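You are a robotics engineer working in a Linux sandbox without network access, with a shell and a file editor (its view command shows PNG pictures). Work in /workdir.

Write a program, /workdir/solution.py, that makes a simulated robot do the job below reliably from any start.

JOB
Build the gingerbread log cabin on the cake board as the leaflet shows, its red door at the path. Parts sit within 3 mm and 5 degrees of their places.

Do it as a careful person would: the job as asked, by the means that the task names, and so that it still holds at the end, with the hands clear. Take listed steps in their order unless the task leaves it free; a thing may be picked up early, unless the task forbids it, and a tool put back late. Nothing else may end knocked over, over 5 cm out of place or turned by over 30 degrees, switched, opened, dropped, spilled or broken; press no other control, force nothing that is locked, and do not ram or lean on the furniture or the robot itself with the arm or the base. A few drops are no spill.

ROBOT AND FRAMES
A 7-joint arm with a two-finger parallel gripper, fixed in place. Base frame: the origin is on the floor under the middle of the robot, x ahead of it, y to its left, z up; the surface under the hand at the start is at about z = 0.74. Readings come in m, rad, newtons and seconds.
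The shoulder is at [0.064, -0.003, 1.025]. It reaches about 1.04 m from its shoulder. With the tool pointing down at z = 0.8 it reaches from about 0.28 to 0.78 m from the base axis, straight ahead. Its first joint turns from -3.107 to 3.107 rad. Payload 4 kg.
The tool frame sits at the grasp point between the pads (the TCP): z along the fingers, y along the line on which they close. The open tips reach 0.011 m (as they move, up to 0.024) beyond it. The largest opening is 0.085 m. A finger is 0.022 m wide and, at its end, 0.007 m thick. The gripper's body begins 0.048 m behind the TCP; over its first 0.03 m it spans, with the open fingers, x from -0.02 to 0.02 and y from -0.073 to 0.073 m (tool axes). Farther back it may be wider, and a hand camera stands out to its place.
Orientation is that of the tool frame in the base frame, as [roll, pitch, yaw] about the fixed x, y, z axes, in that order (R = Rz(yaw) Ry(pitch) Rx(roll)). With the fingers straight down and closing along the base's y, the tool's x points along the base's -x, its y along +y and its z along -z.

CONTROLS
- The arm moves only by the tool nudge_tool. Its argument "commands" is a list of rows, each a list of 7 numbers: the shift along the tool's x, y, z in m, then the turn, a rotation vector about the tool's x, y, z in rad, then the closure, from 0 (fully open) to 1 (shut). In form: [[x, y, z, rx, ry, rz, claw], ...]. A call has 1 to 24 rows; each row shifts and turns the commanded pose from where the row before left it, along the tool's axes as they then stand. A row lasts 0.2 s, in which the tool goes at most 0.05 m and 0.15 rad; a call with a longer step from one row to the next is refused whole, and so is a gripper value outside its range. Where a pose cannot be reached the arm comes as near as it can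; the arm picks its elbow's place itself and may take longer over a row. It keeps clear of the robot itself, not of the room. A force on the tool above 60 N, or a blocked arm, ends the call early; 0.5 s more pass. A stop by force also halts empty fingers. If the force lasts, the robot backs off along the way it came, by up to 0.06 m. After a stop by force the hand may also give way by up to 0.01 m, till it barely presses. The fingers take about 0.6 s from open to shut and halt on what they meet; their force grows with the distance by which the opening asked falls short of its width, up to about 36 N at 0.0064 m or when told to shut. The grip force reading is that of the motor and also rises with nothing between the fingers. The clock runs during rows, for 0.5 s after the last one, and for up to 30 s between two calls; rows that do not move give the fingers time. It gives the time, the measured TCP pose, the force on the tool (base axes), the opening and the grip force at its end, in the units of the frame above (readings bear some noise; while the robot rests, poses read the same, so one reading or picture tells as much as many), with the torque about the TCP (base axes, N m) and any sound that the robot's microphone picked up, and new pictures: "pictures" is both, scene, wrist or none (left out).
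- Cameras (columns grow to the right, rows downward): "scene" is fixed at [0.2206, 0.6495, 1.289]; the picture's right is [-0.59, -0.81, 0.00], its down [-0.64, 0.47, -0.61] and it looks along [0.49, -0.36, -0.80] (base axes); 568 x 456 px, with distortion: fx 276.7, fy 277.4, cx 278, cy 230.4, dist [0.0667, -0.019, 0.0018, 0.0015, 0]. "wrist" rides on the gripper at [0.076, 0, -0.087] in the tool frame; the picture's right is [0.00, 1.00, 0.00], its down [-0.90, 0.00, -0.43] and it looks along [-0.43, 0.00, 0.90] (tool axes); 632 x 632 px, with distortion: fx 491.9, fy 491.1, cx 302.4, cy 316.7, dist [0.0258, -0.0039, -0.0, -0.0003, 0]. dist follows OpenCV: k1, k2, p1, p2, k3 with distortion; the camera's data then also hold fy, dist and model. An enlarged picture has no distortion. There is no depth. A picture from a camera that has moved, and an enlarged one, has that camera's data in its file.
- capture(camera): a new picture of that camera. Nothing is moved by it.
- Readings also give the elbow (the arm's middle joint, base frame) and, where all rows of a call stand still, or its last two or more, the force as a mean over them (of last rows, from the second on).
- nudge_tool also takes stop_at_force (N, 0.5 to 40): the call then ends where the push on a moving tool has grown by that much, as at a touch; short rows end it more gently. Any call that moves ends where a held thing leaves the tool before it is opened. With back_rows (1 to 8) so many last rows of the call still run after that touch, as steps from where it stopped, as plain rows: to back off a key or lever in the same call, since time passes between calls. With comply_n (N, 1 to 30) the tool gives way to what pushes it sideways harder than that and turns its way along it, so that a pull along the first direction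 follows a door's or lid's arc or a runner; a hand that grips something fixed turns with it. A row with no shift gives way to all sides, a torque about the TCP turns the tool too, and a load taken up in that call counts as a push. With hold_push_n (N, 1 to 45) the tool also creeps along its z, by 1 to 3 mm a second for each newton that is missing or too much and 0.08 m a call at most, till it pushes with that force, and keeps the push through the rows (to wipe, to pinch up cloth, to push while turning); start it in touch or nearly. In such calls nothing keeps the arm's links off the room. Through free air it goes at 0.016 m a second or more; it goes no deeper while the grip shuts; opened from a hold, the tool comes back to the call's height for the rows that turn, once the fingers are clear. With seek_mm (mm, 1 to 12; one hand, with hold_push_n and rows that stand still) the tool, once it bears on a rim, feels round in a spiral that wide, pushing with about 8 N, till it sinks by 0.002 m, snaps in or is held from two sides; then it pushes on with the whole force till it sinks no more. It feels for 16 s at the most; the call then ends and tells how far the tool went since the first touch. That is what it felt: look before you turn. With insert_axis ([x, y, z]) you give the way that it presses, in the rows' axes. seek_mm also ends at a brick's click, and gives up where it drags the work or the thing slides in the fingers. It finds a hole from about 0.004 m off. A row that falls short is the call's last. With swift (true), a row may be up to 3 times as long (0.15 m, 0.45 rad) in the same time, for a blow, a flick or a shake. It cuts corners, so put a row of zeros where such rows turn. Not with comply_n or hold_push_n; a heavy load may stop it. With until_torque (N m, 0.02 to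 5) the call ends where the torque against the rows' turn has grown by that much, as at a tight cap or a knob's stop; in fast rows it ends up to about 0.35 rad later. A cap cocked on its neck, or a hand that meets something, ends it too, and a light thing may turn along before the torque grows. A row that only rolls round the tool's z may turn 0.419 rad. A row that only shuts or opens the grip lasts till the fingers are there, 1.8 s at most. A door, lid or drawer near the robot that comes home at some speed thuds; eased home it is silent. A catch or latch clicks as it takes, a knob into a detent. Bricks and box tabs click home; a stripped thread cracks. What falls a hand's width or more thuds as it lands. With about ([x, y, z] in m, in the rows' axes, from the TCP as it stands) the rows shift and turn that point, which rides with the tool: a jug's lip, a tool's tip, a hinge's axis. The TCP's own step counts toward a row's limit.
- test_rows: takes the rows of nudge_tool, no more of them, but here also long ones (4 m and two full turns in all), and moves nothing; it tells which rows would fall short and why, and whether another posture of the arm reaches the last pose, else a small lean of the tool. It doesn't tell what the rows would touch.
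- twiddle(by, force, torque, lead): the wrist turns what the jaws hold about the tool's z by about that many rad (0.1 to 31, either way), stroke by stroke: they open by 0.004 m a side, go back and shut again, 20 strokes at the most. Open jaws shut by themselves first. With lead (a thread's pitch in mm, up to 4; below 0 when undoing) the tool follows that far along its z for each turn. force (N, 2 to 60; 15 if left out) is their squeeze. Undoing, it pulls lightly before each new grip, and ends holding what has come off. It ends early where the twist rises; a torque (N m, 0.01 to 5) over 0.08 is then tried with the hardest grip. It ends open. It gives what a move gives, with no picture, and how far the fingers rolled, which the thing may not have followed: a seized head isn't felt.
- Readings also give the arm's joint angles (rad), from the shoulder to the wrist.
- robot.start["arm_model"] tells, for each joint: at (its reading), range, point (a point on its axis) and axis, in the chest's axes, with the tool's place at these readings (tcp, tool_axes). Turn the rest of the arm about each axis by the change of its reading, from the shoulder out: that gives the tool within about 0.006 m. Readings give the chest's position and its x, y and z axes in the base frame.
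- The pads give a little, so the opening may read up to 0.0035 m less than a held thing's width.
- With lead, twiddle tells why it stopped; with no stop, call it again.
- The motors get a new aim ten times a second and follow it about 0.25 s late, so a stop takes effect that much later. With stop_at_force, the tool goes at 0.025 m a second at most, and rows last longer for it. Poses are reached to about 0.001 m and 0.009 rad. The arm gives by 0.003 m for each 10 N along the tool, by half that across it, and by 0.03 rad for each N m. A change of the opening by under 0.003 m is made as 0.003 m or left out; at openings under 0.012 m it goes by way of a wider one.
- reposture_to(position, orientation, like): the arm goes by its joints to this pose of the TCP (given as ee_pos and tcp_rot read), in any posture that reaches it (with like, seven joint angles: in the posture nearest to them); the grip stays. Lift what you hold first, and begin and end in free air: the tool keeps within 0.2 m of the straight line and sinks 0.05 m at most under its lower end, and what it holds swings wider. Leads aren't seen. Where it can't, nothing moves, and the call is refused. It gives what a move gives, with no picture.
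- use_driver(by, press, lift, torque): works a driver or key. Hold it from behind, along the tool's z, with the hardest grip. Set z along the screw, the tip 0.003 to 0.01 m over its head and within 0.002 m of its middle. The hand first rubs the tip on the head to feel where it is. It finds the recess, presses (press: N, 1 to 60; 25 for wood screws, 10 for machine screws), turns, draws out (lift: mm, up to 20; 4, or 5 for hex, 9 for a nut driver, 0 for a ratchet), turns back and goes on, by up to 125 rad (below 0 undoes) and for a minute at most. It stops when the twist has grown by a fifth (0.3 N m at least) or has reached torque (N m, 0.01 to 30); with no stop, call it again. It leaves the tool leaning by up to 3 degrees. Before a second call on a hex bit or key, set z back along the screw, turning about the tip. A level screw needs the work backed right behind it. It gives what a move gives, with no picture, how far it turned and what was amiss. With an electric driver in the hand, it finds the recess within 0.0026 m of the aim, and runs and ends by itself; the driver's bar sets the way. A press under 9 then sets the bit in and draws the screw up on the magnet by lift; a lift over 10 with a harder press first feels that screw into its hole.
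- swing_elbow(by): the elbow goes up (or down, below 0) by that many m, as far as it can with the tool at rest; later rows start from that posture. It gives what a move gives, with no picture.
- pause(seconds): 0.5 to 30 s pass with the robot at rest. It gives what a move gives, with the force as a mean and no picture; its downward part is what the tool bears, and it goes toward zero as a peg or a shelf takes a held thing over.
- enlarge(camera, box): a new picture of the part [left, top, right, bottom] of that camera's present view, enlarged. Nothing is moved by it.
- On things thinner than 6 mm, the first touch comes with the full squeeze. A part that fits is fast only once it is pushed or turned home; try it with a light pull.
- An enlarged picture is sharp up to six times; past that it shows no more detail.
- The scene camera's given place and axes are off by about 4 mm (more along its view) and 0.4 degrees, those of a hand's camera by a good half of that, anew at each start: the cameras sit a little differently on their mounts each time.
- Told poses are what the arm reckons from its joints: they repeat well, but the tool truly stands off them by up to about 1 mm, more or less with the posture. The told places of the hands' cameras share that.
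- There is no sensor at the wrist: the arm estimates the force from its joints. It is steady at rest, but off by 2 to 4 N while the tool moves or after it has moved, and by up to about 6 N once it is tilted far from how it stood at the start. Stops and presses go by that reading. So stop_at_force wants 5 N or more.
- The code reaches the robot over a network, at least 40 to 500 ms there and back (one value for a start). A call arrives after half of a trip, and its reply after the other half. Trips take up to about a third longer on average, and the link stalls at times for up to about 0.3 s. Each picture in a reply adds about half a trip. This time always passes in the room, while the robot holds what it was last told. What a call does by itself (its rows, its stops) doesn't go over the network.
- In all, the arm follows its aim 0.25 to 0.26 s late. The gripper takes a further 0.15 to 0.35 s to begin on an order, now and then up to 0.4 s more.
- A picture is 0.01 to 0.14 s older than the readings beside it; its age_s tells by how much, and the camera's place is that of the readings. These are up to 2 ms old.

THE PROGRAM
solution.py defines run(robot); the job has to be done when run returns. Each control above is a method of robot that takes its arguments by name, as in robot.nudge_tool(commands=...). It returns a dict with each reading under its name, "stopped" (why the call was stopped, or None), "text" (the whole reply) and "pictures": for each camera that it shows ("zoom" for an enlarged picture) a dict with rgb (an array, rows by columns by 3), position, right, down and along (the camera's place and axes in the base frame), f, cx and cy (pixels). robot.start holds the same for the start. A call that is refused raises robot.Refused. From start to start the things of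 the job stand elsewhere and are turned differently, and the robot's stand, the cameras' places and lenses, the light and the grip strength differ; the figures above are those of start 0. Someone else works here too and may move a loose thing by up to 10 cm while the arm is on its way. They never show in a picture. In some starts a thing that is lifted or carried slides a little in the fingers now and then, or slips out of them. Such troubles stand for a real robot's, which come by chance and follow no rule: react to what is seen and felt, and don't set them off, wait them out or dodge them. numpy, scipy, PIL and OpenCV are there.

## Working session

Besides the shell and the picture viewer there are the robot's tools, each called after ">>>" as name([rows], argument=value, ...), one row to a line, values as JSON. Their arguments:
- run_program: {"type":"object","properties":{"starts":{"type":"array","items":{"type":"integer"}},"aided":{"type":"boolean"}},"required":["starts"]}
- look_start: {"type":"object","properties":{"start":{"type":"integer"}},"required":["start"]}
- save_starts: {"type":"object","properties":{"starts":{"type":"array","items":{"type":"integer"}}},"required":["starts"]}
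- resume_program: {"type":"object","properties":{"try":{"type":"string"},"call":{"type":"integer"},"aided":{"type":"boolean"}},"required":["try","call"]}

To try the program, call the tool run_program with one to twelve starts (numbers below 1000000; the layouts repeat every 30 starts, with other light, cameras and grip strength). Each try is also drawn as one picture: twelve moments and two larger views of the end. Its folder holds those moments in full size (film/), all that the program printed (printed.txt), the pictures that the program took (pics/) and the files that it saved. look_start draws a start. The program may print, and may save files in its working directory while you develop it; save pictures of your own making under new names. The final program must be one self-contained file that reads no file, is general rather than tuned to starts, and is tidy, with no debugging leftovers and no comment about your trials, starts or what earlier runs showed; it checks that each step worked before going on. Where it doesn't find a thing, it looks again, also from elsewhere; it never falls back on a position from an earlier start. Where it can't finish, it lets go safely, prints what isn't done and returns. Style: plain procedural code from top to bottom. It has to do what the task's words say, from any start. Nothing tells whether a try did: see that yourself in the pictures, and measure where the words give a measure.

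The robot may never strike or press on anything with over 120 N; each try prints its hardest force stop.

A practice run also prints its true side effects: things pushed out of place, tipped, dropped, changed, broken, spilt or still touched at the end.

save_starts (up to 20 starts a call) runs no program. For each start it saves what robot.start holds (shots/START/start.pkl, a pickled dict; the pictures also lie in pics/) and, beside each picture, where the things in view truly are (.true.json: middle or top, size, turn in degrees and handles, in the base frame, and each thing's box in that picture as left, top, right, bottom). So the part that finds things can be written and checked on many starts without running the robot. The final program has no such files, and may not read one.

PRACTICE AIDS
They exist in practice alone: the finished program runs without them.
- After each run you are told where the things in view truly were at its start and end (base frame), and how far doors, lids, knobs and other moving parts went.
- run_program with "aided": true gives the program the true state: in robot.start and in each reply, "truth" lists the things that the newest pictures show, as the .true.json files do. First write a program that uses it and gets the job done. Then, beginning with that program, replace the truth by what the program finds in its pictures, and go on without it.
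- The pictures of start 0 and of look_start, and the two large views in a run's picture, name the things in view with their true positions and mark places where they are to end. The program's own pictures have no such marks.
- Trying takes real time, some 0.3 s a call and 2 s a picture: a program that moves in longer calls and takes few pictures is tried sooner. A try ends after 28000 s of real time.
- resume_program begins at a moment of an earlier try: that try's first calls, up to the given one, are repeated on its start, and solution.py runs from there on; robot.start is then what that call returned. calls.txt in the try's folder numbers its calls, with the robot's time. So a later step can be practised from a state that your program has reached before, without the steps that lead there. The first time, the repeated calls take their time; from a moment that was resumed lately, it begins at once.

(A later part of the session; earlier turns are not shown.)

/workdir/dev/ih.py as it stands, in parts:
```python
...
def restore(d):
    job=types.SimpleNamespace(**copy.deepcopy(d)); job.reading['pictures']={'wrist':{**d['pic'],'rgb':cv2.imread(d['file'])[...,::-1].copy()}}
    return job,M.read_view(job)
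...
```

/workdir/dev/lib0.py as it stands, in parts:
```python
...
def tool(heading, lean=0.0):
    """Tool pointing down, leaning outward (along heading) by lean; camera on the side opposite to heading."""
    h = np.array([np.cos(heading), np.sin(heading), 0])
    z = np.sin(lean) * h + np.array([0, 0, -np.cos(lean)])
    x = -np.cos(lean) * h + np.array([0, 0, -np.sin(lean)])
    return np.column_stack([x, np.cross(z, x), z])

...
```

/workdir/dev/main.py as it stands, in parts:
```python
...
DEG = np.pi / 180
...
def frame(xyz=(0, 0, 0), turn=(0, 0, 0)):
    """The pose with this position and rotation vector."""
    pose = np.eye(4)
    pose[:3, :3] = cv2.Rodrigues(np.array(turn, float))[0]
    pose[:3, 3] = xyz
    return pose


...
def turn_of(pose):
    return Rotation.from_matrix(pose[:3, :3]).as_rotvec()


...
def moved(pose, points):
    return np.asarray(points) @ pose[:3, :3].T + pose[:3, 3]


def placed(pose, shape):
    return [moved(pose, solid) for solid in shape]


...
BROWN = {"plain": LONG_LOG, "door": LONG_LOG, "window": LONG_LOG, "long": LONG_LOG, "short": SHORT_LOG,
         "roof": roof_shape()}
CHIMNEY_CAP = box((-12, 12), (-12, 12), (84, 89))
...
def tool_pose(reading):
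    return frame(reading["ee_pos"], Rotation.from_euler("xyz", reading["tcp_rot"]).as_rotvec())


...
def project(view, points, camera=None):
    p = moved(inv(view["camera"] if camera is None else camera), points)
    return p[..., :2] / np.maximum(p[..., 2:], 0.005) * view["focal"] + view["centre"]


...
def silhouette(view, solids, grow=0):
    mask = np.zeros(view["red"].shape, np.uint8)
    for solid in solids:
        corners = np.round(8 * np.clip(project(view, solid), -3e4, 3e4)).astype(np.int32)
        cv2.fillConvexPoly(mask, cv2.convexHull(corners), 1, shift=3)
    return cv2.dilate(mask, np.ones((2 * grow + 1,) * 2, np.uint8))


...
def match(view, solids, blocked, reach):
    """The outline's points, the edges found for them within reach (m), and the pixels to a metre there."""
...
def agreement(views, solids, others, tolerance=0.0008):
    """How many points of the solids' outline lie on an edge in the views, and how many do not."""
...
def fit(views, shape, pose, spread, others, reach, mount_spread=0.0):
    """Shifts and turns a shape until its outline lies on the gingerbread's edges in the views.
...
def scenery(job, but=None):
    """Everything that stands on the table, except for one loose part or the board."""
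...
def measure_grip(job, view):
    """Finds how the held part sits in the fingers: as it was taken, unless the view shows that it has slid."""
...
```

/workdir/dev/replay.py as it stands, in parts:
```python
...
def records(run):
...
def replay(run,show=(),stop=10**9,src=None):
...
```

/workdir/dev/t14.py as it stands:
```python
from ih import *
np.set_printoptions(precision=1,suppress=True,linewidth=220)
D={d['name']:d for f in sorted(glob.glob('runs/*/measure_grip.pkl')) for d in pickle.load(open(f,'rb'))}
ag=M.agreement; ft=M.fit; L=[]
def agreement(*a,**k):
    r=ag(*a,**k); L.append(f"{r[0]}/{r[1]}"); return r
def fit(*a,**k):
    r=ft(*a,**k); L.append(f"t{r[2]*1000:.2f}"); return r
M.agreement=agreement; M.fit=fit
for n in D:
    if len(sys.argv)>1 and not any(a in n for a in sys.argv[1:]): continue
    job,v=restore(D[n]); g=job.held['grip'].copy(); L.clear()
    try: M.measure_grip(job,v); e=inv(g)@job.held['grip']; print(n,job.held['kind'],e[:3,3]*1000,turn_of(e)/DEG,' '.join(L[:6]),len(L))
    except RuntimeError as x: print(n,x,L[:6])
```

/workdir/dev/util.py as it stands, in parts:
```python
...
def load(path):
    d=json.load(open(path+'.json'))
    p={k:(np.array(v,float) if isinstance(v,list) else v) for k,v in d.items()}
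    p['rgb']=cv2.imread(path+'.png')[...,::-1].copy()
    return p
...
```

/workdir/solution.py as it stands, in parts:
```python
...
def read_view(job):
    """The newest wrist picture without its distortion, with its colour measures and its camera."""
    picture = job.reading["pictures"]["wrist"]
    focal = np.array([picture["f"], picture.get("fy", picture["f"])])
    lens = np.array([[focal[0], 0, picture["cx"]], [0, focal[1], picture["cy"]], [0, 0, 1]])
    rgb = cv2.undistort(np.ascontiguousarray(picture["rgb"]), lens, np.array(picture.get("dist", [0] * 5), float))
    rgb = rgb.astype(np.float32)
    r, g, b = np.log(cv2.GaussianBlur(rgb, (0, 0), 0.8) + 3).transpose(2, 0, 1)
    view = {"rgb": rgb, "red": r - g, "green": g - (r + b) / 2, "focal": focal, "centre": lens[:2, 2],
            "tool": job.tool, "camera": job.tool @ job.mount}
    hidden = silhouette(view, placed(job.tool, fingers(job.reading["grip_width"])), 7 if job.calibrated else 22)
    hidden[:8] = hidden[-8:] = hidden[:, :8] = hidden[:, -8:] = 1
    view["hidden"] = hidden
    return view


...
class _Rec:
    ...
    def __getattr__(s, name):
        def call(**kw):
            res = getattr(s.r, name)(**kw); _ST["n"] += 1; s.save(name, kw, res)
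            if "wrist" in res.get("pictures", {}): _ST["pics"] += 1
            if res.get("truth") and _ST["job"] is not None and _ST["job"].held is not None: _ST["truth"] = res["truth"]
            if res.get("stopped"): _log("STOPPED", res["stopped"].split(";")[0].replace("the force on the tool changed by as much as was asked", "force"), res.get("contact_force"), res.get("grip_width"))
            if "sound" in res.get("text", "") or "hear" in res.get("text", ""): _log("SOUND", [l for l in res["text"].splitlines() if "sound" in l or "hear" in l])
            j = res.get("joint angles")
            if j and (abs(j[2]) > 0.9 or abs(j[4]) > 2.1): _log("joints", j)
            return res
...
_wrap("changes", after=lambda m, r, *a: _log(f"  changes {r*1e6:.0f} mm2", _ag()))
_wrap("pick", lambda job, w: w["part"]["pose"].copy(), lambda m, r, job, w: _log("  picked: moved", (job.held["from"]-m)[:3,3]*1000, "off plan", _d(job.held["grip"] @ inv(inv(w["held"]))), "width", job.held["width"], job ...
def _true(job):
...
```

View /workdir/dev/a.png

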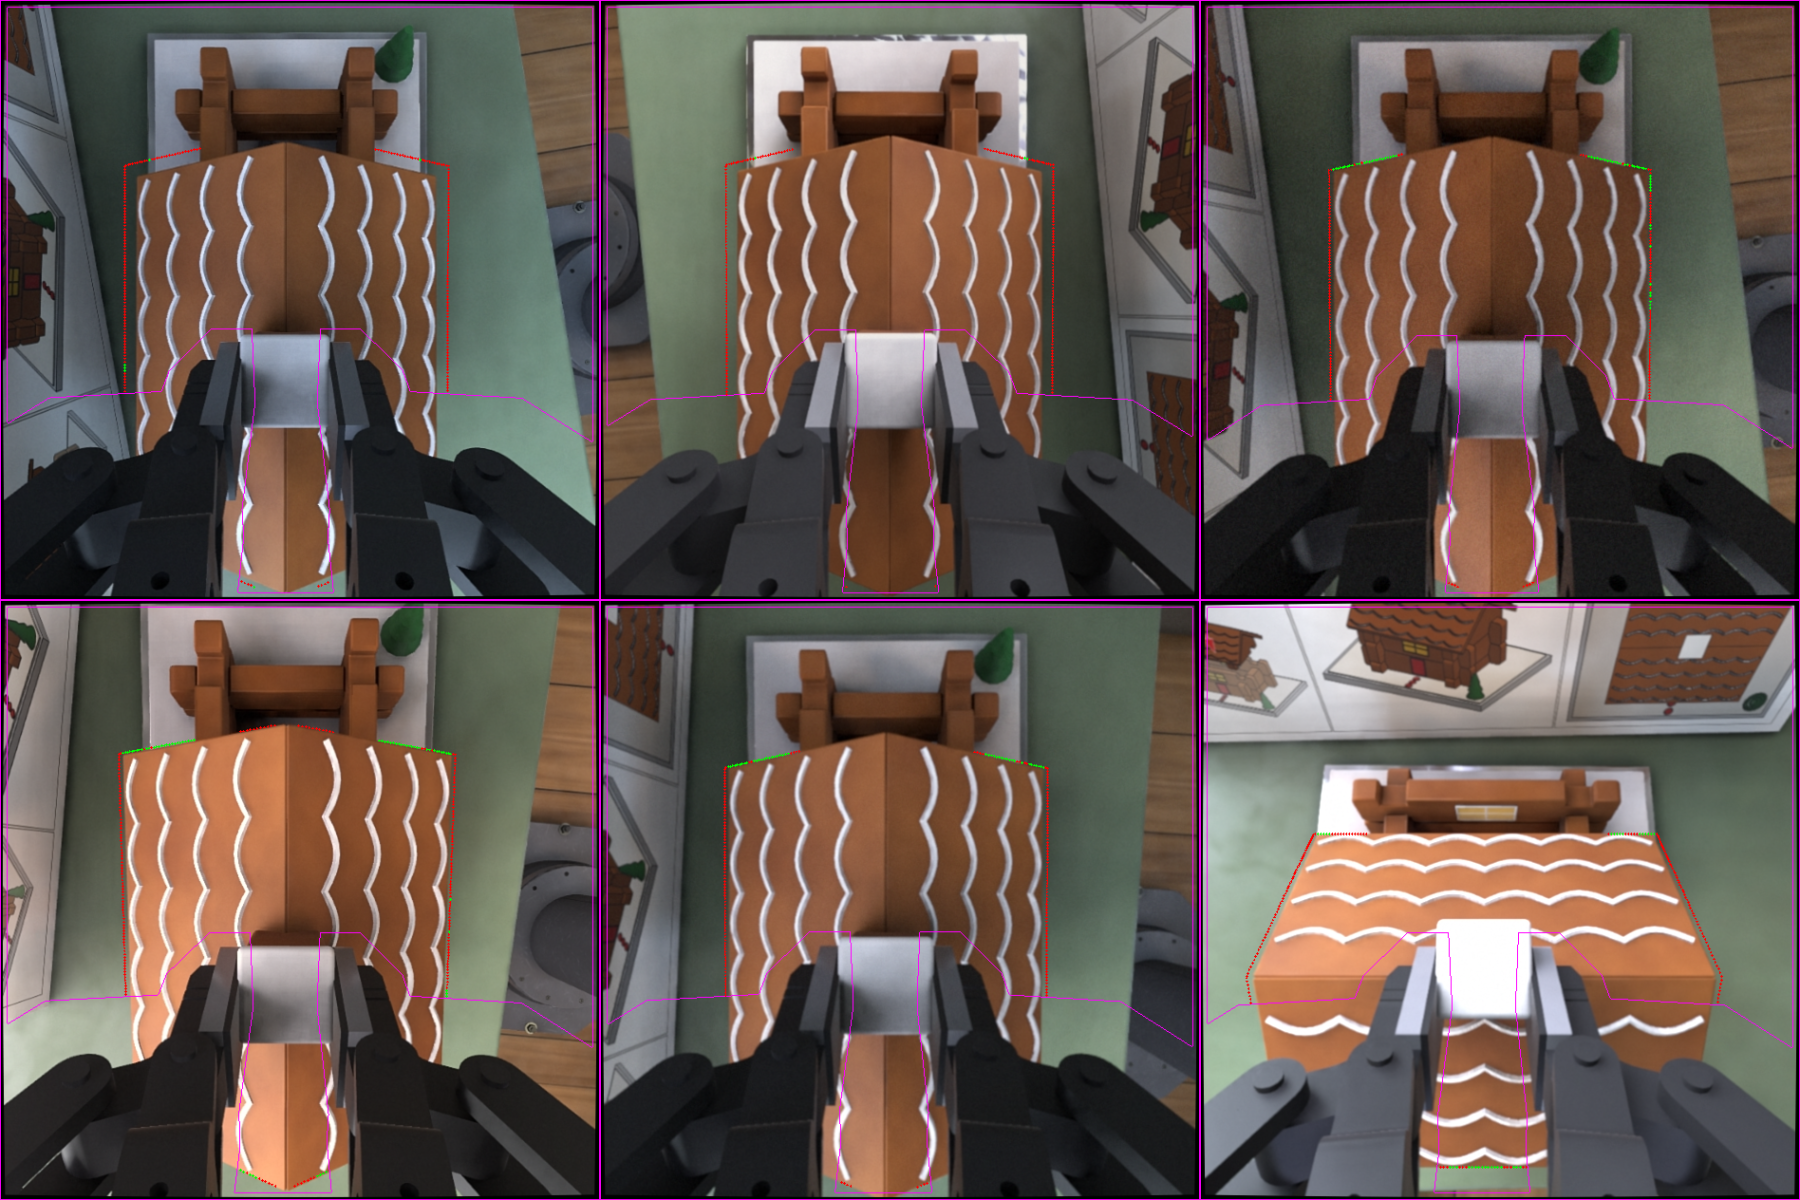

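```bash
cd /workdir && for s in 0 1 5 8; do tail -5 runs/014_start$s/log.txt | grep "picked\|changes\|next" | cut -c1-220; done; python3 - <<'EOF'
import sys; sys.path.insert(0,'dev')
from replay import *
ims=[]
for s in (0,5,8):
    rec=records(f'runs/014_start{s}')
    for n,kw,r in rec[-8:]:
        t=r.get('truth'); t=t and [x for x in (t['things'] if isinstance(t,dict) else t) if 'roof' in x['name']]
        print(s,r['ee_pos'],r['tcp_rot'],r['grip_width'],r['finger_force'],r['contact_force'],t and (t[0]['centre'],t[0]['tilt'],t[0]['foot_top_z']))
    G=replay(f'runs/014_start{s}',(35,36),src=f'runs/014_start{s}/solution.py'); ims.append(cv2.imread('dev/a.png'))
im=np.vstack(ims); cv2.imwrite('dev/a.png',np.vstack([np.hstack([i[:,:632] for i in ims]),np.hstack([i[:,632:] for i in ims])]))
EOF
```

```text
[ 85/p34  150s] == next 6 roof final cost 0.0 pitch 25 skew [ 0. -0.  0.] open 39
[ 86/p35  152s]   changes 0 mm2 268/19(t0.17)
[ 90/p36  156s]   picked: moved [ 0.6 -0.3  0. ] off plan [-0.2  0.  -0.2]mm [0. 0. 0.]deg width 0.0228 0.0228 force 18.7 [-0.6, -0.9, -2.5] 266/27(t0.20)
[ 89/p36  145s]   picked: moved [-0.2 -0.3  0. ] off plan [ 0.1 -0.  -0.3]mm [ 0.   0.1 -0. ]deg width 0.0227 0.0227 force 20.7 [0.1, 0.1, -1.6] 263/23(t0.19)
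[ 84/p34  148s] == next 6 roof final cost 0.2 pitch 20 skew [0. 0. 0.] open 39
[ 85/p35  150s]   changes 0 mm2 292/6(t0.19)
[ 89/p36  154s]   picked: moved [ 0.2 -0.4  0. ] off plan [-0.3  0.   0.1]mm [0.  0.1 0. ]deg width 0.0232 0.0232 force 9.1 [-0.3, 3.7, -1.0] 297/21(t0.15)
[ 86/p34  132s] == next 6 roof final cost 1.2 pitch 40 skew [ 0. -0. -0.] open 39
[ 87/p35  133s]   changes 0 mm2 256/9(t0.02)
[ 91/p36  137s]   picked: moved [-0.3 -0.7  0. ] off plan [ 0.1 -0.  -0.5]mm [ 0.   0.1 -0. ]deg width 0.0227 0.0227 force 15.0 [0.6, 0.4, -1.6] 289/10(t0.01)
0 [0.5439, 0.2928, 0.8434] [-3.14, -0.002, -0.956] 0.0248 0.1 [0.8, -0.6, -0.7] ([0.745, 0.169, 0.784], 0, [0.74, 0.829])
0 [0.5446, 0.2934, 0.9137] [-3.14, -0.002, -0.956] 0.06 0.1 [0.2, -1.9, -0.6] ([0.745, 0.169, 0.784], 0, [0.74, 0.829])
0 [0.7064, 0.1416, 0.9097] [-3.14, -0.436, 0.644] 0.06 0.1 [-1.8, -0.3, 0.0] ([0.745, 0.169, 0.784], 0, [0.74, 0.829])
0 [0.722, 0.1528, 0.8689] [-3.14, -0.436, 0.644] 0.0388 0.0 [-0.1, 0.5, -1.2] ([0.745, 0.169, 0.784], 0, [0.74, 0.829])
0 [0.7371, 0.1637, 0.8277] [-3.14, -0.436, 0.642] 0.0388 0.0 [0.2, -1.3, -0.9] ([0.745, 0.169, 0.784], 0, [0.74, 0.829])
0 [0.737, 0.1636, 0.8279] [3.141, -0.436, 0.642] 0.0228 19.1 [0.3, -1.1, -1.0] ([0.745, 0.169, 0.785], 0, [0.74, 0.829])
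0 [0.7361, 0.1638, 0.87] [3.141, -0.436, 0.644] 0.0228 18.7 [-0.6, -0.9, -2.5] ([0.744, 0.17, 0.826], 0, [0.782, 0.871])
0 [0.528, 0.3804, 0.9212] [3.138, -0.436, -0.955] 0.0228 19.8 [1.5, -1.2, -0.9] ([0.533, 0.373, 0.871], 1, [0.825, 0.918])
the roof part cannot be made out in the fingers
5 [0.4752, 0.2737, 0.8452] [-3.142, -0.176, -0.7] 0.0251 0.1 [-0.1, 1.4, 1.7] ([0.675, 0.139, 0.784], 0, [0.74, 0.829])
5 [0.4657, 0.2813, 0.9143] [-3.142, -0.176, -0.7] 0.0601 0.0 [-0.1, 2.5, 0.2] ([0.675, 0.139, 0.784], 0, [0.74, 0.829])
5 [0.638, 0.1241, 0.9129] [3.141, -0.353, 0.363] 0.0601 0.1 [0.3, 1.7, -0.4] ([0.675, 0.139, 0.784], 0, [0.74, 0.829])
5 [0.6533, 0.1292, 0.8709] [-3.14, -0.347, 0.361] 0.0391 0.1 [-0.5, 2.9, 0.5] ([0.675, 0.139, 0.784], 0, [0.74, 0.829])
5 [0.6672, 0.1353, 0.8289] [-3.14, -0.347, 0.361] 0.0391 0.0 [-0.2, 2.8, 1.4] ([0.675, 0.139, 0.784], 0, [0.74, 0.829])
5 [0.6672, 0.1352, 0.8292] [-3.14, -0.347, 0.361] 0.0232 8.8 [-1.0, 2.5, 1.2] ([0.675, 0.139, 0.784], 0, [0.74, 0.829])
5 [0.6671, 0.1348, 0.8715] [-3.14, -0.347, 0.361] 0.0232 9.1 [-0.3, 3.7, -1.0] ([0.675, 0.138, 0.827], 0, [0.782, 0.871])
5 [0.4408, 0.3478, 0.921] [-3.14, -0.346, -0.698] 0.0232 9.2 [0.1, 1.7, 0.8] ([0.447, 0.343, 0.876], 0, [0.832, 0.921])
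the roof part cannot be made out in the fingers
8 [0.6006, 0.1849, 0.8458] [-3.138, -0.259, -0.813] 0.0234 0.1 [-0.6, 0.3, -0.6] ([0.939, 0.005, 0.784], 0, [0.74, 0.829])
8 [0.5882, 0.1977, 0.9134] [-3.138, -0.259, -0.813] 0.0595 0.1 [-0.8, -1.5, -0.1] ([0.939, 0.005, 0.784], 0, [0.74, 0.829])
8 [0.8695, -0.015, 0.8972] [-3.14, -0.696, 0.281] 0.0595 0.0 [0.1, 0.6, -0.2] ([0.939, 0.005, 0.784], 0, [0.74, 0.829])
8 [0.8974, -0.0064, 0.8632] [-3.142, -0.696, 0.281] 0.0388 0.1 [0.3, 0.1, 0.3] ([0.939, 0.005, 0.784], 0, [0.74, 0.829])
8 [0.9255, 0.0003, 0.8271] [-3.14, -0.696, 0.279] 0.0388 0.0 [-1.1, 0.1, 0.6] ([0.939, 0.005, 0.784], 0, [0.74, 0.829])
8 [0.9254, 0.0005, 0.8273] [-3.14, -0.696, 0.279] 0.0227 15.2 [-1.2, -0.6, 0.6] ([0.939, 0.005, 0.785], 0, [0.74, 0.829])
8 [0.9254, 0.0009, 0.8693] [-3.14, -0.694, 0.279] 0.0227 15.0 [0.6, 0.4, -1.6] ([0.939, 0.006, 0.826], 0, [0.782, 0.871])
8 [0.5696, 0.1449, 0.9188] [3.142, -0.7, 0.761] 0.0227 15.1 [0.6, -0.9, -0.5] ([0.58, 0.156, 0.876], 0, [0.831, 0.92])
the roof part cannot be made out in the fingers
```

View /workdir/dev/a.png

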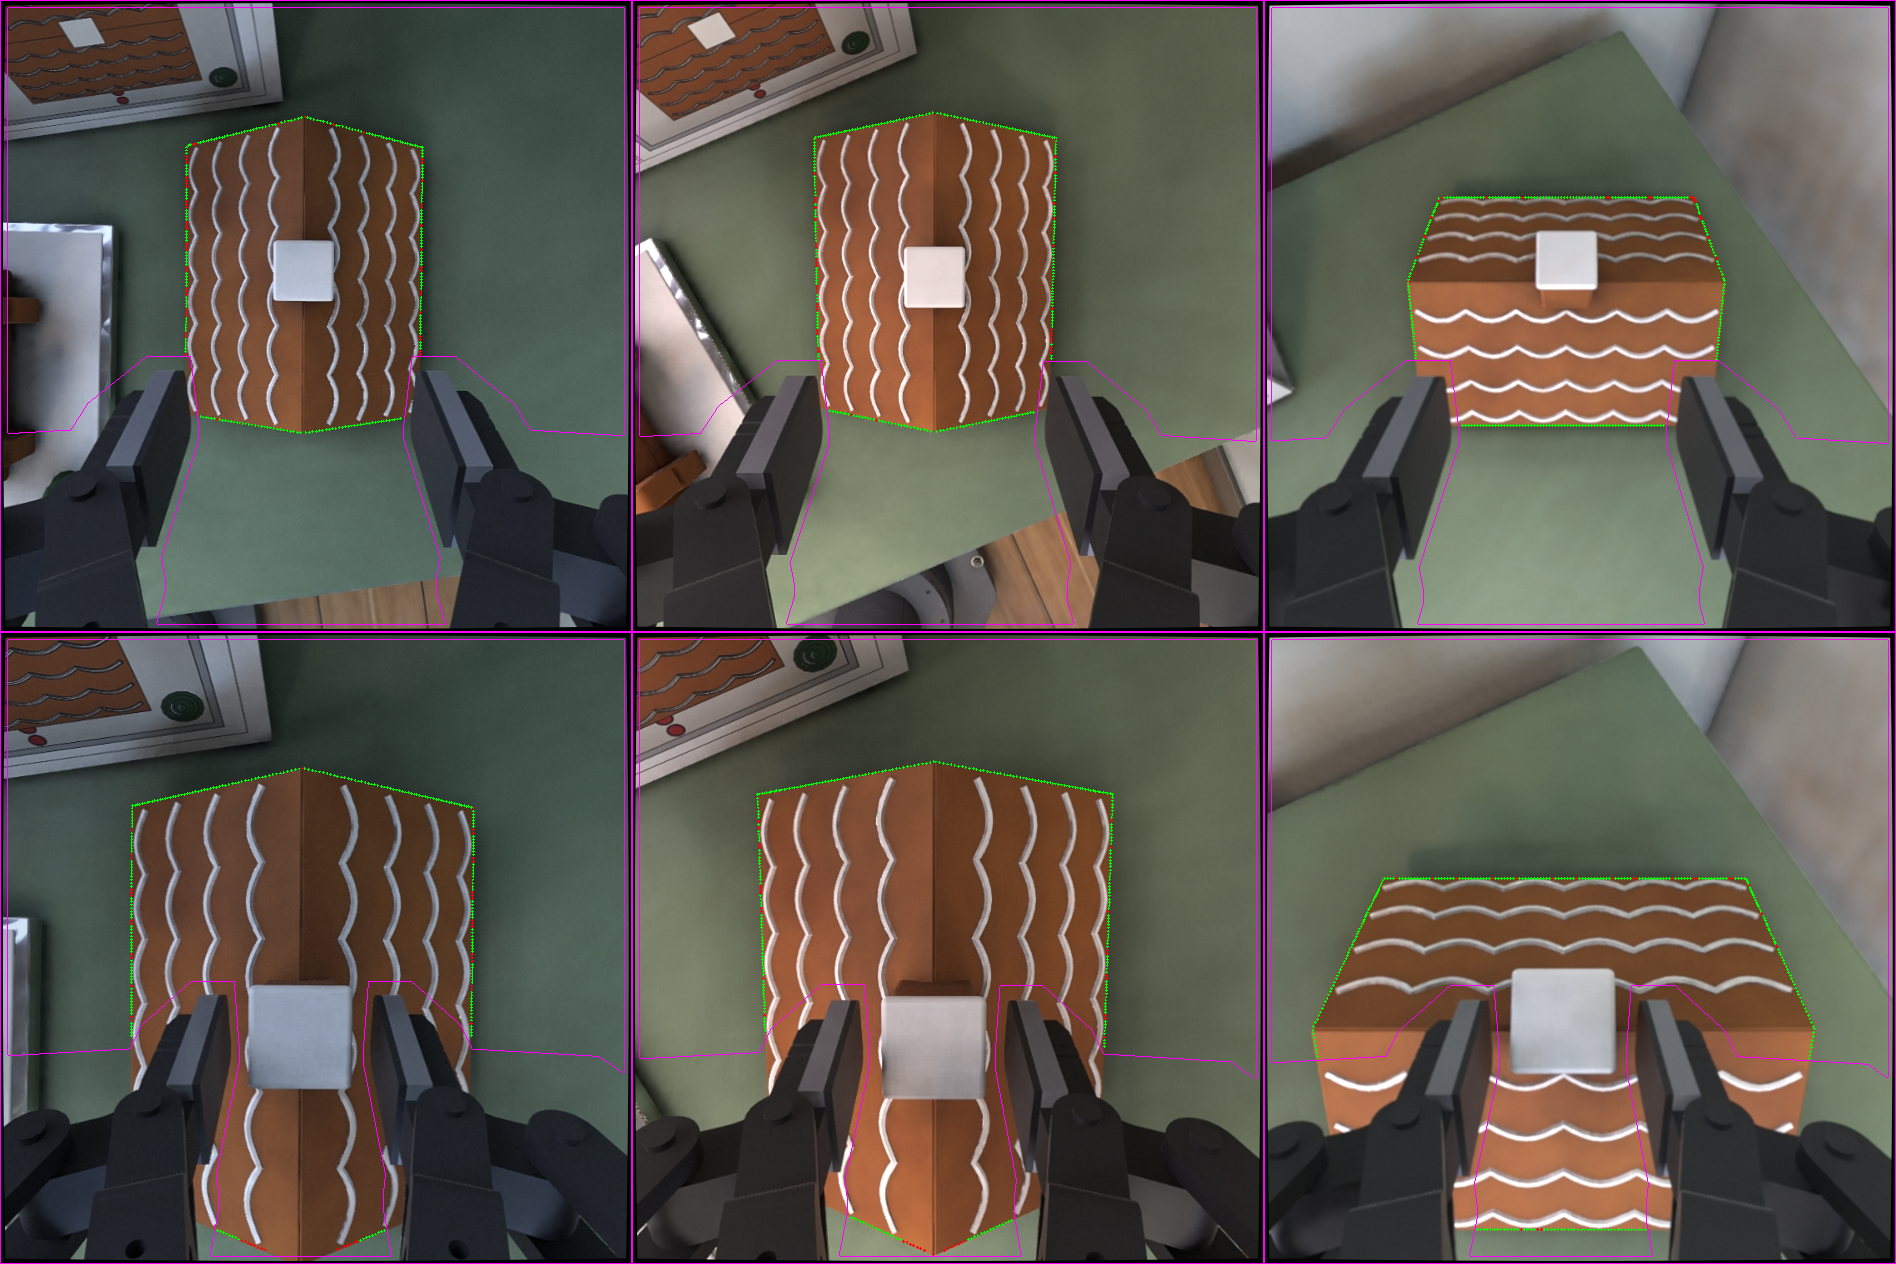

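```bash
cd /workdir && cat > dev/slides.py <<'EOF'
"""true pose of the held part relative to the tool, at each call while held"""
import sys; sys.path.insert(0,'/workdir/dev')
from replay import *
np.set_printoptions(precision=0,suppress=True)
for run in sys.argv[1:]:
    ref=None; last=None
    for i,(n,kw,r) in enumerate(records(run)):
        t=r.get('truth'); t=t and (t['things'] if isinstance(t,dict) else t)
        if not t: continue
        T=tool_pose(r)
        if r['finger_force']>5 and r['grip_width']>0.011:
            th=min(t,key=lambda x:norm(np.array(x['centre'])-T[:3,3]-(0,0,-0.02)))
            p=moved(inv(T),th['centre'])*1000
            if ref is None: ref=p; last=p
            if norm(p-last)>2.2 or th['tilt']>2: print(run[5:],i,th['name'],'slid (base)',T[:3,:3]@(p-ref),'tilt',th['tilt'],'F',r['finger_force'],'z',r['ee_pos'][2]); last=p
        else: ref=None
EOF
python3 dev/slides.py runs/014_start*; python3 dev/t14.py 014_start0/p37 014_start1/p37 014_start2/p47 014_start5/p37 014_start6/p37 014_start8/p37; sed -n '/p33 /,/p42 /p' runs/014_start2/log.txt | cut -c1-200
```

```text
014_start0 91 cabin roof slid (base) [-0.  1. -7.] tilt 1 F 19.8 z 0.9212
014_start1 65 window log slid (base) [ 0.  0. -3.] tilt 0 F 17.8 z 0.8488
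014_start1 90 cabin roof slid (base) [ 0. -1. -6.] tilt 1 F 21.4 z 0.9213
014_start2 30 door log slid (base) [ 0. -0. -3.] tilt 0 F 10.8 z 0.8208
014_start2 40 short log slid (base) [ 0.  0. -4.] tilt 1 F 8.9 z 0.81
014_start2 63 window log slid (base) [-1.  0. -4.] tilt 0 F 10.7 z 0.8494
014_start8 34 door log slid (base) [-1. -2.  1.] tilt 1 F 14.8 z 0.8225
014_start8 70 window log slid (base) [-2. -2. -0.] tilt 0 F 15.2 z 0.8103
014_start0/p37 the roof part cannot be made out in the fingers ['t0.20', '7/214', 't0.24', '150/91', 't0.24', '96/137']
014_start1/p37 the roof part cannot be made out in the fingers ['t0.18', '4/208', 't0.24', '151/86', 't0.23', '104/120']
014_start2/p47 roof [-1.4  0.2 -4.9] [-0.   0.2 -0. ] t0.23 89/134 t0.22 187/59 t0.21 135/106 32
014_start5/p37 the roof part cannot be made out in the fingers ['t0.24', '103/164', 't0.22', '175/103', 't0.21', '130/139']
014_start6/p37 the roof part cannot be made out in the fingers ['t0.23', '107/113', 't0.22', '169/75', 't0.22', '125/116']
014_start8/p37 the roof part cannot be made out in the fingers ['t0.42', '102/89', 't0.20', '135/55', 't0.20', '132/56']
[ 78/p33  132s]   changes 0 mm2 441/0(t0.01)
[ 82/p34  135s]   picked: moved [ 0.  -0.6  0. ] off plan [-0.5  0.  -0.2]mm [0.  0.1 0. ]deg width 0.0129 0.0129 force 11.1 [1.7, -0.3, -1.3] 456/0(t-0.01)
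[ 83/p34  137s] STOPPED stopped in row 10: the held thing left the tool [-0.2, -0.5, -0.3] 0.0086
[ 83/p34  137s] RAISED in move : a move ended early: stopped in row 10: the held thing left the tool; the commanded pose is now the measured one
[ 89/p40  149s] study 3 views board [563.6 240.  750.9]mm [  0.    0.  -52.3]deg mount [-0.9 -0.6 -4.5]mm [-0.1 -0.   0.1]deg 1902/153(t0.11)
[ 89/p40  150s] survey built 5 roof [838.8  28.2] 137; window [415.7 458.3] 38
[ 89/p40  150s] == next 5 window final cost 0.7 pitch 5 skew [0. 0. 0.] open 29
[ 90/p41  153s]   changes 0 mm2 442/0(t0.01)
[ 94/p42  156s]   picked: moved [-0.4 -2.5  0. ] off plan [-0.1  0.  -0. ]mm [ 0.  -0.2  0. ]deg width 0.0129 0.0129 force 8.9 [0.9, -0.4, -1.5] 475/0(t0.02)
```

```bash
cd /workdir && cat > dev/t15.py <<'EOF'
from ih import *
D={d['name']:d for f in glob.glob('runs/*/measure_grip.pkl') for d in pickle.load(open(f,'rb'))}
ims=[]
for n in sys.argv[1:]:
    job,v=restore(D[n]); h=job.held
    pads=v['tool']@frame((0,0,0.012)); shape=placed(inv(pads)@v['tool']@h['grip'],BROWN['roof']); others=scenery(job,h)+placed(v['tool']@h['grip'],[CHIMNEY_CAP])
    pose,_,t=fit([v],shape,pads,[0.005,0.002,0.005,0,0.08,0.005],others,0.008)
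    print(n,(pose-pads)[:3,3]*1000,turn_of(inv(pads)@pose)/DEG,t*1000,[agreement([v],placed(pose,shape),others,x) for x in (0.0004,0.0008,0.0015)])
    pts,e,nr,off,ok,sc=match(v,placed(pose,shape),silhouette(v,others),0.0015)
    im=cv2.resize(v['rgb'][...,::-1].astype(np.uint8),None,fx=3,fy=3,interpolation=cv2.INTER_CUBIC)
    for q,ee,k in zip(project(v,pts),e,ok):
        cv2.circle(im,tuple(np.round(q*3+1).astype(int)),1,(0,255,255),-1)
        if k: cv2.circle(im,tuple(np.round(ee*3+1).astype(int)),2,(0,0,255),-1)
    ims.append(im[360:1300,130:760])
cv2.imwrite('dev/a.png',np.hstack(ims))
EOF
python3 dev/t15.py 014_start0/p37 014_start5/p37 014_start8/p37
```

```text
014_start0/p37 [  1.0069  -1.4061 -14.2304] [ 0.     -1.2394 -0.0986] 0.2187355047976767 [(np.int64(161), np.int64(80)), (np.int64(184), np.int64(57)), (np.int64(191), np.int64(50))]
014_start5/p37 [ 0.5599 -0.8331 -4.0506] [-0.      0.0107 -0.1289] 0.2091512319829396 [(np.int64(173), np.int64(105)), (np.int64(200), np.int64(78)), (np.int64(216), np.int64(62))]
014_start8/p37 [-0.2371 -0.0299 -3.1252] [-0.      0.0289 -0.2093] 0.19422896399072076 [(np.int64(135), np.int64(54)), (np.int64(169), np.int64(20)), (np.int64(183), np.int64(6))]
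```

View /workdir/dev/a.png

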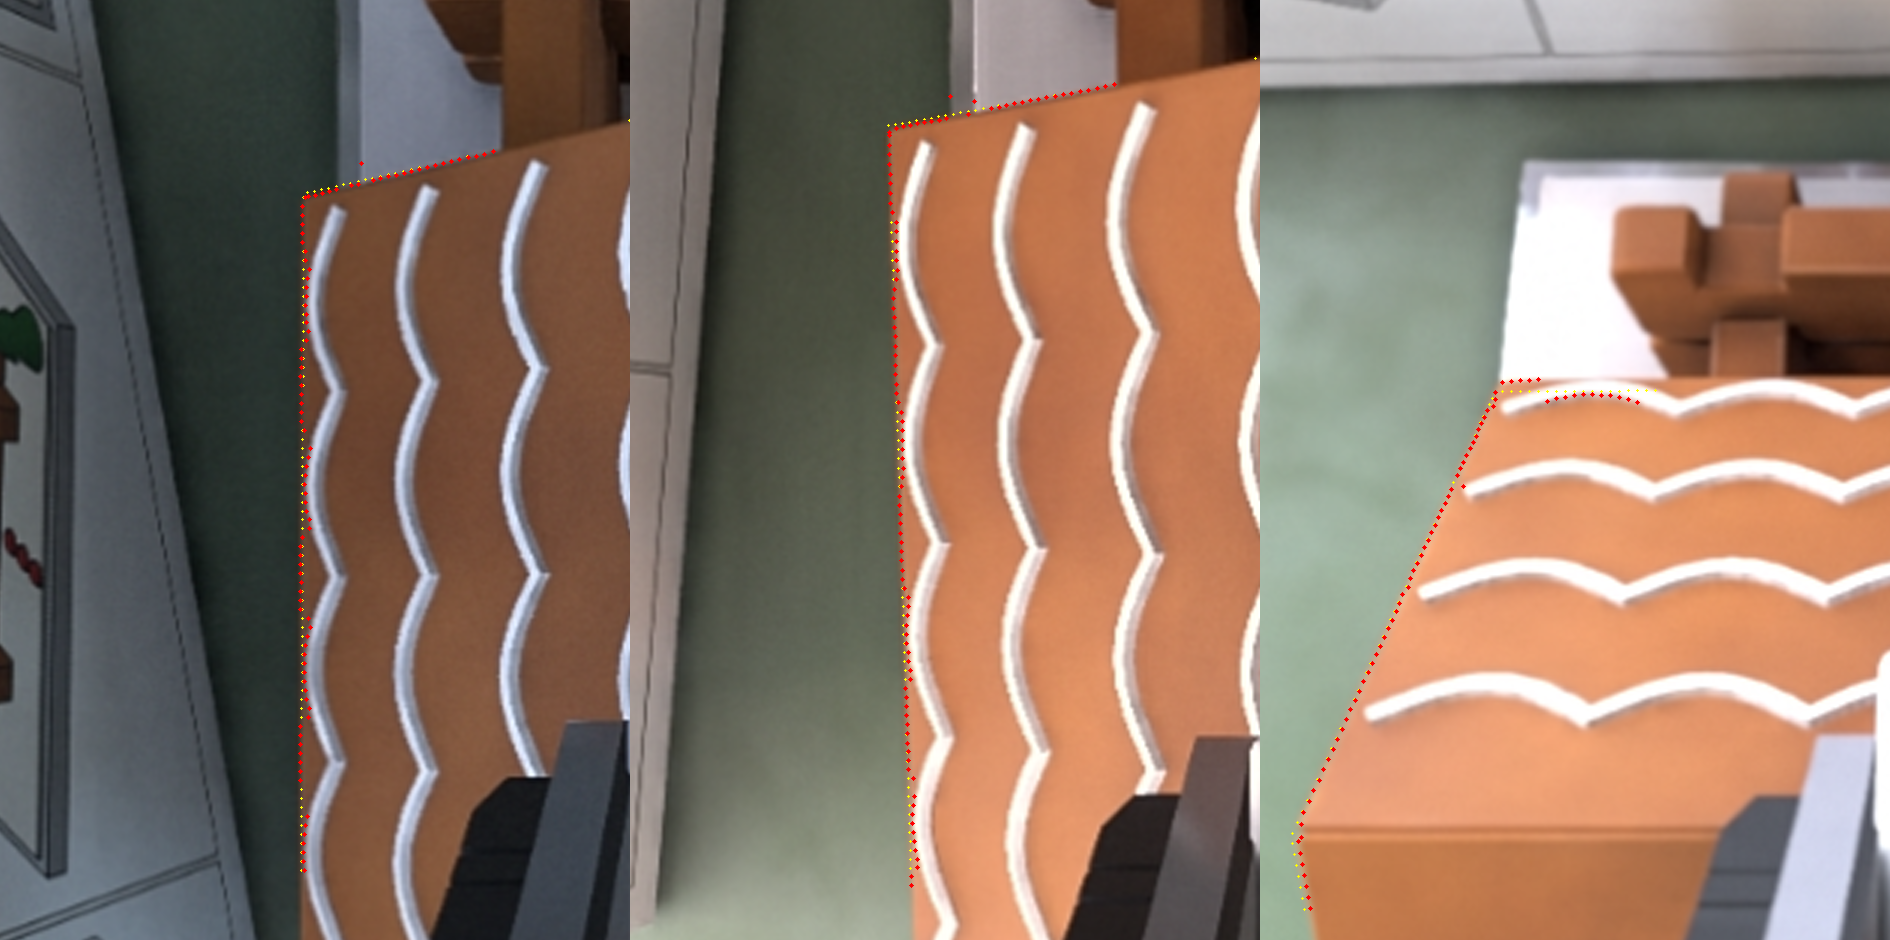

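```bash
cd /workdir && cat > dev/t16.py <<'EOF'
from replay import *
np.set_printoptions(precision=2,suppress=True,linewidth=170)
run='runs/014_start5'; rec=records(run)
P={r['pictures']['wrist']['k']:r['pictures']['wrist'] for n,kw,r in rec if 'wrist' in r['pictures']}
for k in (35,36,37): print(k,{a:b for a,b in P[k].items() if a in('f','fy','cx','cy','dist','age_s')})
a,b=[cv2.imread(P[k]['file']) for k in (36,37)]
g=[cv2.cvtColor(i,cv2.COLOR_BGR2GRAY) for i in (a,b)]
im=np.dstack([g[0],g[1],g[1]])
cv2.imwrite('dev/a.png',cv2.resize(im,None,fx=1.6,fy=1.6))
EOF
python3 dev/t16.py
```

```text
35 {'f': 491.9, 'cx': 302.4, 'cy': 316.7, 'fy': 491.1, 'dist': array([ 0.03, -0.  , -0.  , -0.  ,  0.  ]), 'age_s': 0.047}
36 {'f': 491.9, 'cx': 302.4, 'cy': 316.7, 'fy': 491.1, 'dist': array([ 0.03, -0.  , -0.  , -0.  ,  0.  ]), 'age_s': 0.021}
37 {'f': 491.9, 'cx': 302.4, 'cy': 316.7, 'fy': 491.1, 'dist': array([ 0.03, -0.  , -0.  , -0.  ,  0.  ]), 'age_s': 0.021}
```

View /workdir/dev/a.png

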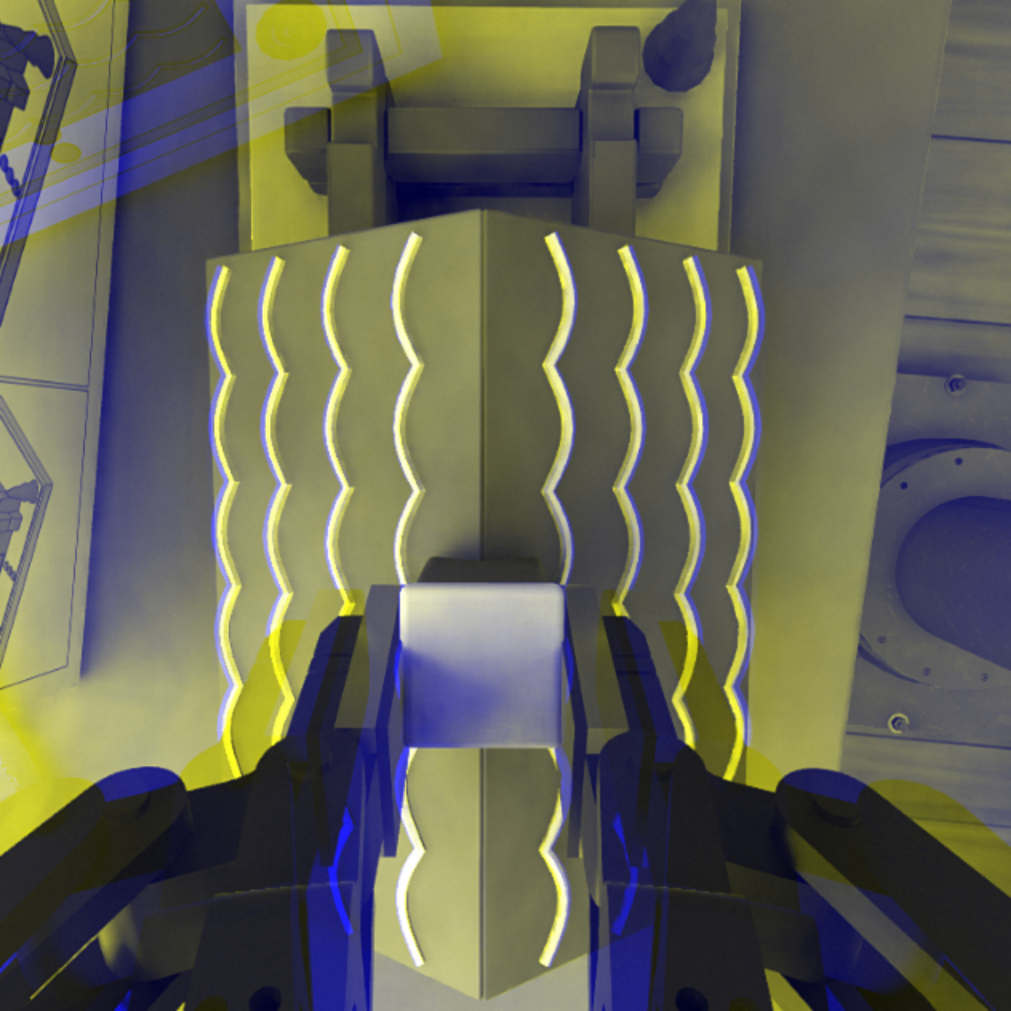

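```bash
cd /workdir && cat > dev/t17.py <<'EOF'
from ih import *
np.set_printoptions(precision=1,suppress=True,linewidth=220)
D={d['name']:d for f in sorted(glob.glob('runs/*/measure_grip.pkl')) for d in pickle.load(open(f,'rb'))}
for n in D:
    job,v=restore(D[n]); h=job.held
    t=job.reading['truth']; t=t['things'] if isinstance(t,dict) else t
    P=job.tool@h['grip']; c=moved(P,(0,0,0.0445*(h['kind']=='roof'))); th=min(t,key=lambda x:norm(np.array(x['centre'])-c)); dz=th['centre'][2]-c[2]
    if h['kind']=='roof': continue
    pads=v['tool']@frame((0,0,0.012)); shape=placed(inv(pads)@P,BROWN[h['kind']]); others=scenery(job,h)
    pose,_,t=fit([v],shape,pads,[0.0005,0.002,0,0,0,0.005],others,0.002)
    print(n[4:],h['kind'],'F',job.reading['finger_force'],'w',job.reading['grip_width'],f'dz {dz*1000:.1f} t {t*1000:.2f}')
EOF
python3 dev/t17.py
```

```text
start0/p13 plain F 13.6 w 0.0128 dz 1.0 t 0.19
start0/p17 door F 13.7 w 0.0128 dz 1.6 t 0.19
start0/p21 short F 17.9 w 0.0124 dz 1.8 t 0.22
start0/p25 short F 14.0 w 0.0128 dz 0.8 t 0.16
start0/p29 window F 13.9 w 0.0124 dz 1.0 t 0.20
start0/p33 window F 14.0 w 0.0128 dz 0.9 t 0.21
start1/p13 plain F 15.9 w 0.0125 dz 0.2 t 0.22
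start1/p17 door F 17.1 w 0.0125 dz 0.6 t 0.25
start1/p21 short F 20.1 w 0.0125 dz 0.5 t 0.23
start1/p25 short F 19.9 w 0.0125 dz 0.8 t 0.23
start1/p29 window F 18.1 w 0.0125 dz -1.8 t 0.38
start1/p33 window F 17.8 w 0.0125 dz 0.5 t 0.25
start2/p13 plain F 10.2 w 0.0129 dz 0.5 t 0.16
start2/p17 door F 10.8 w 0.0129 dz -2.0 t 0.36
start2/p21 short F 9.0 w 0.0129 dz -2.6 t 0.31
start2/p25 short F 10.8 w 0.0129 dz 1.2 t 0.14
start2/p29 window F 10.5 w 0.0129 dz -3.7 t 0.37
start2/p30 window F 10.3 w 0.0129 dz -3.6 t 0.39
start2/p31 window F 11.4 w 0.0129 dz -3.3 t 0.39
start2/p43 window F 9.2 w 0.0129 dz 0.9 t 0.16
start5/p13 plain F 8.6 w 0.0127 dz 0.8 t 0.14
start5/p17 door F 9.0 w 0.0127 dz 0.4 t 0.16
start5/p21 short F 9.1 w 0.0127 dz -0.2 t 0.17
start5/p25 short F 9.5 w 0.0127 dz 0.4 t 0.14
start5/p29 window F 9.9 w 0.0127 dz 0.2 t 0.18
start5/p33 window F 9.4 w 0.0127 dz -0.2 t 0.14
start6/p13 plain F 8.6 w 0.0128 dz -0.6 t 0.18
start6/p17 door F 8.9 w 0.0128 dz 0.2 t 0.20
start6/p21 short F 9.2 w 0.0128 dz 0.2 t 0.18
start6/p25 short F 9.3 w 0.0128 dz -0.5 t 0.14
start6/p29 window F 9.2 w 0.0128 dz -0.1 t 0.17
start6/p33 window F 8.8 w 0.0128 dz 0.2 t 0.20
start8/p13 plain F 14.0 w 0.0123 dz 0.2 t 0.23
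start8/p17 door F 14.8 w 0.0123 dz 1.0 t 0.23
start8/p21 short F 14.5 w 0.0123 dz 1.0 t 0.24
start8/p25 short F 15.2 w 0.0123 dz 0.1 t 0.23
start8/p29 window F 16.0 w 0.0123 dz -0.2 t 0.21
start8/p33 window F 15.1 w 0.0123 dz 0.4 t 0.24
```

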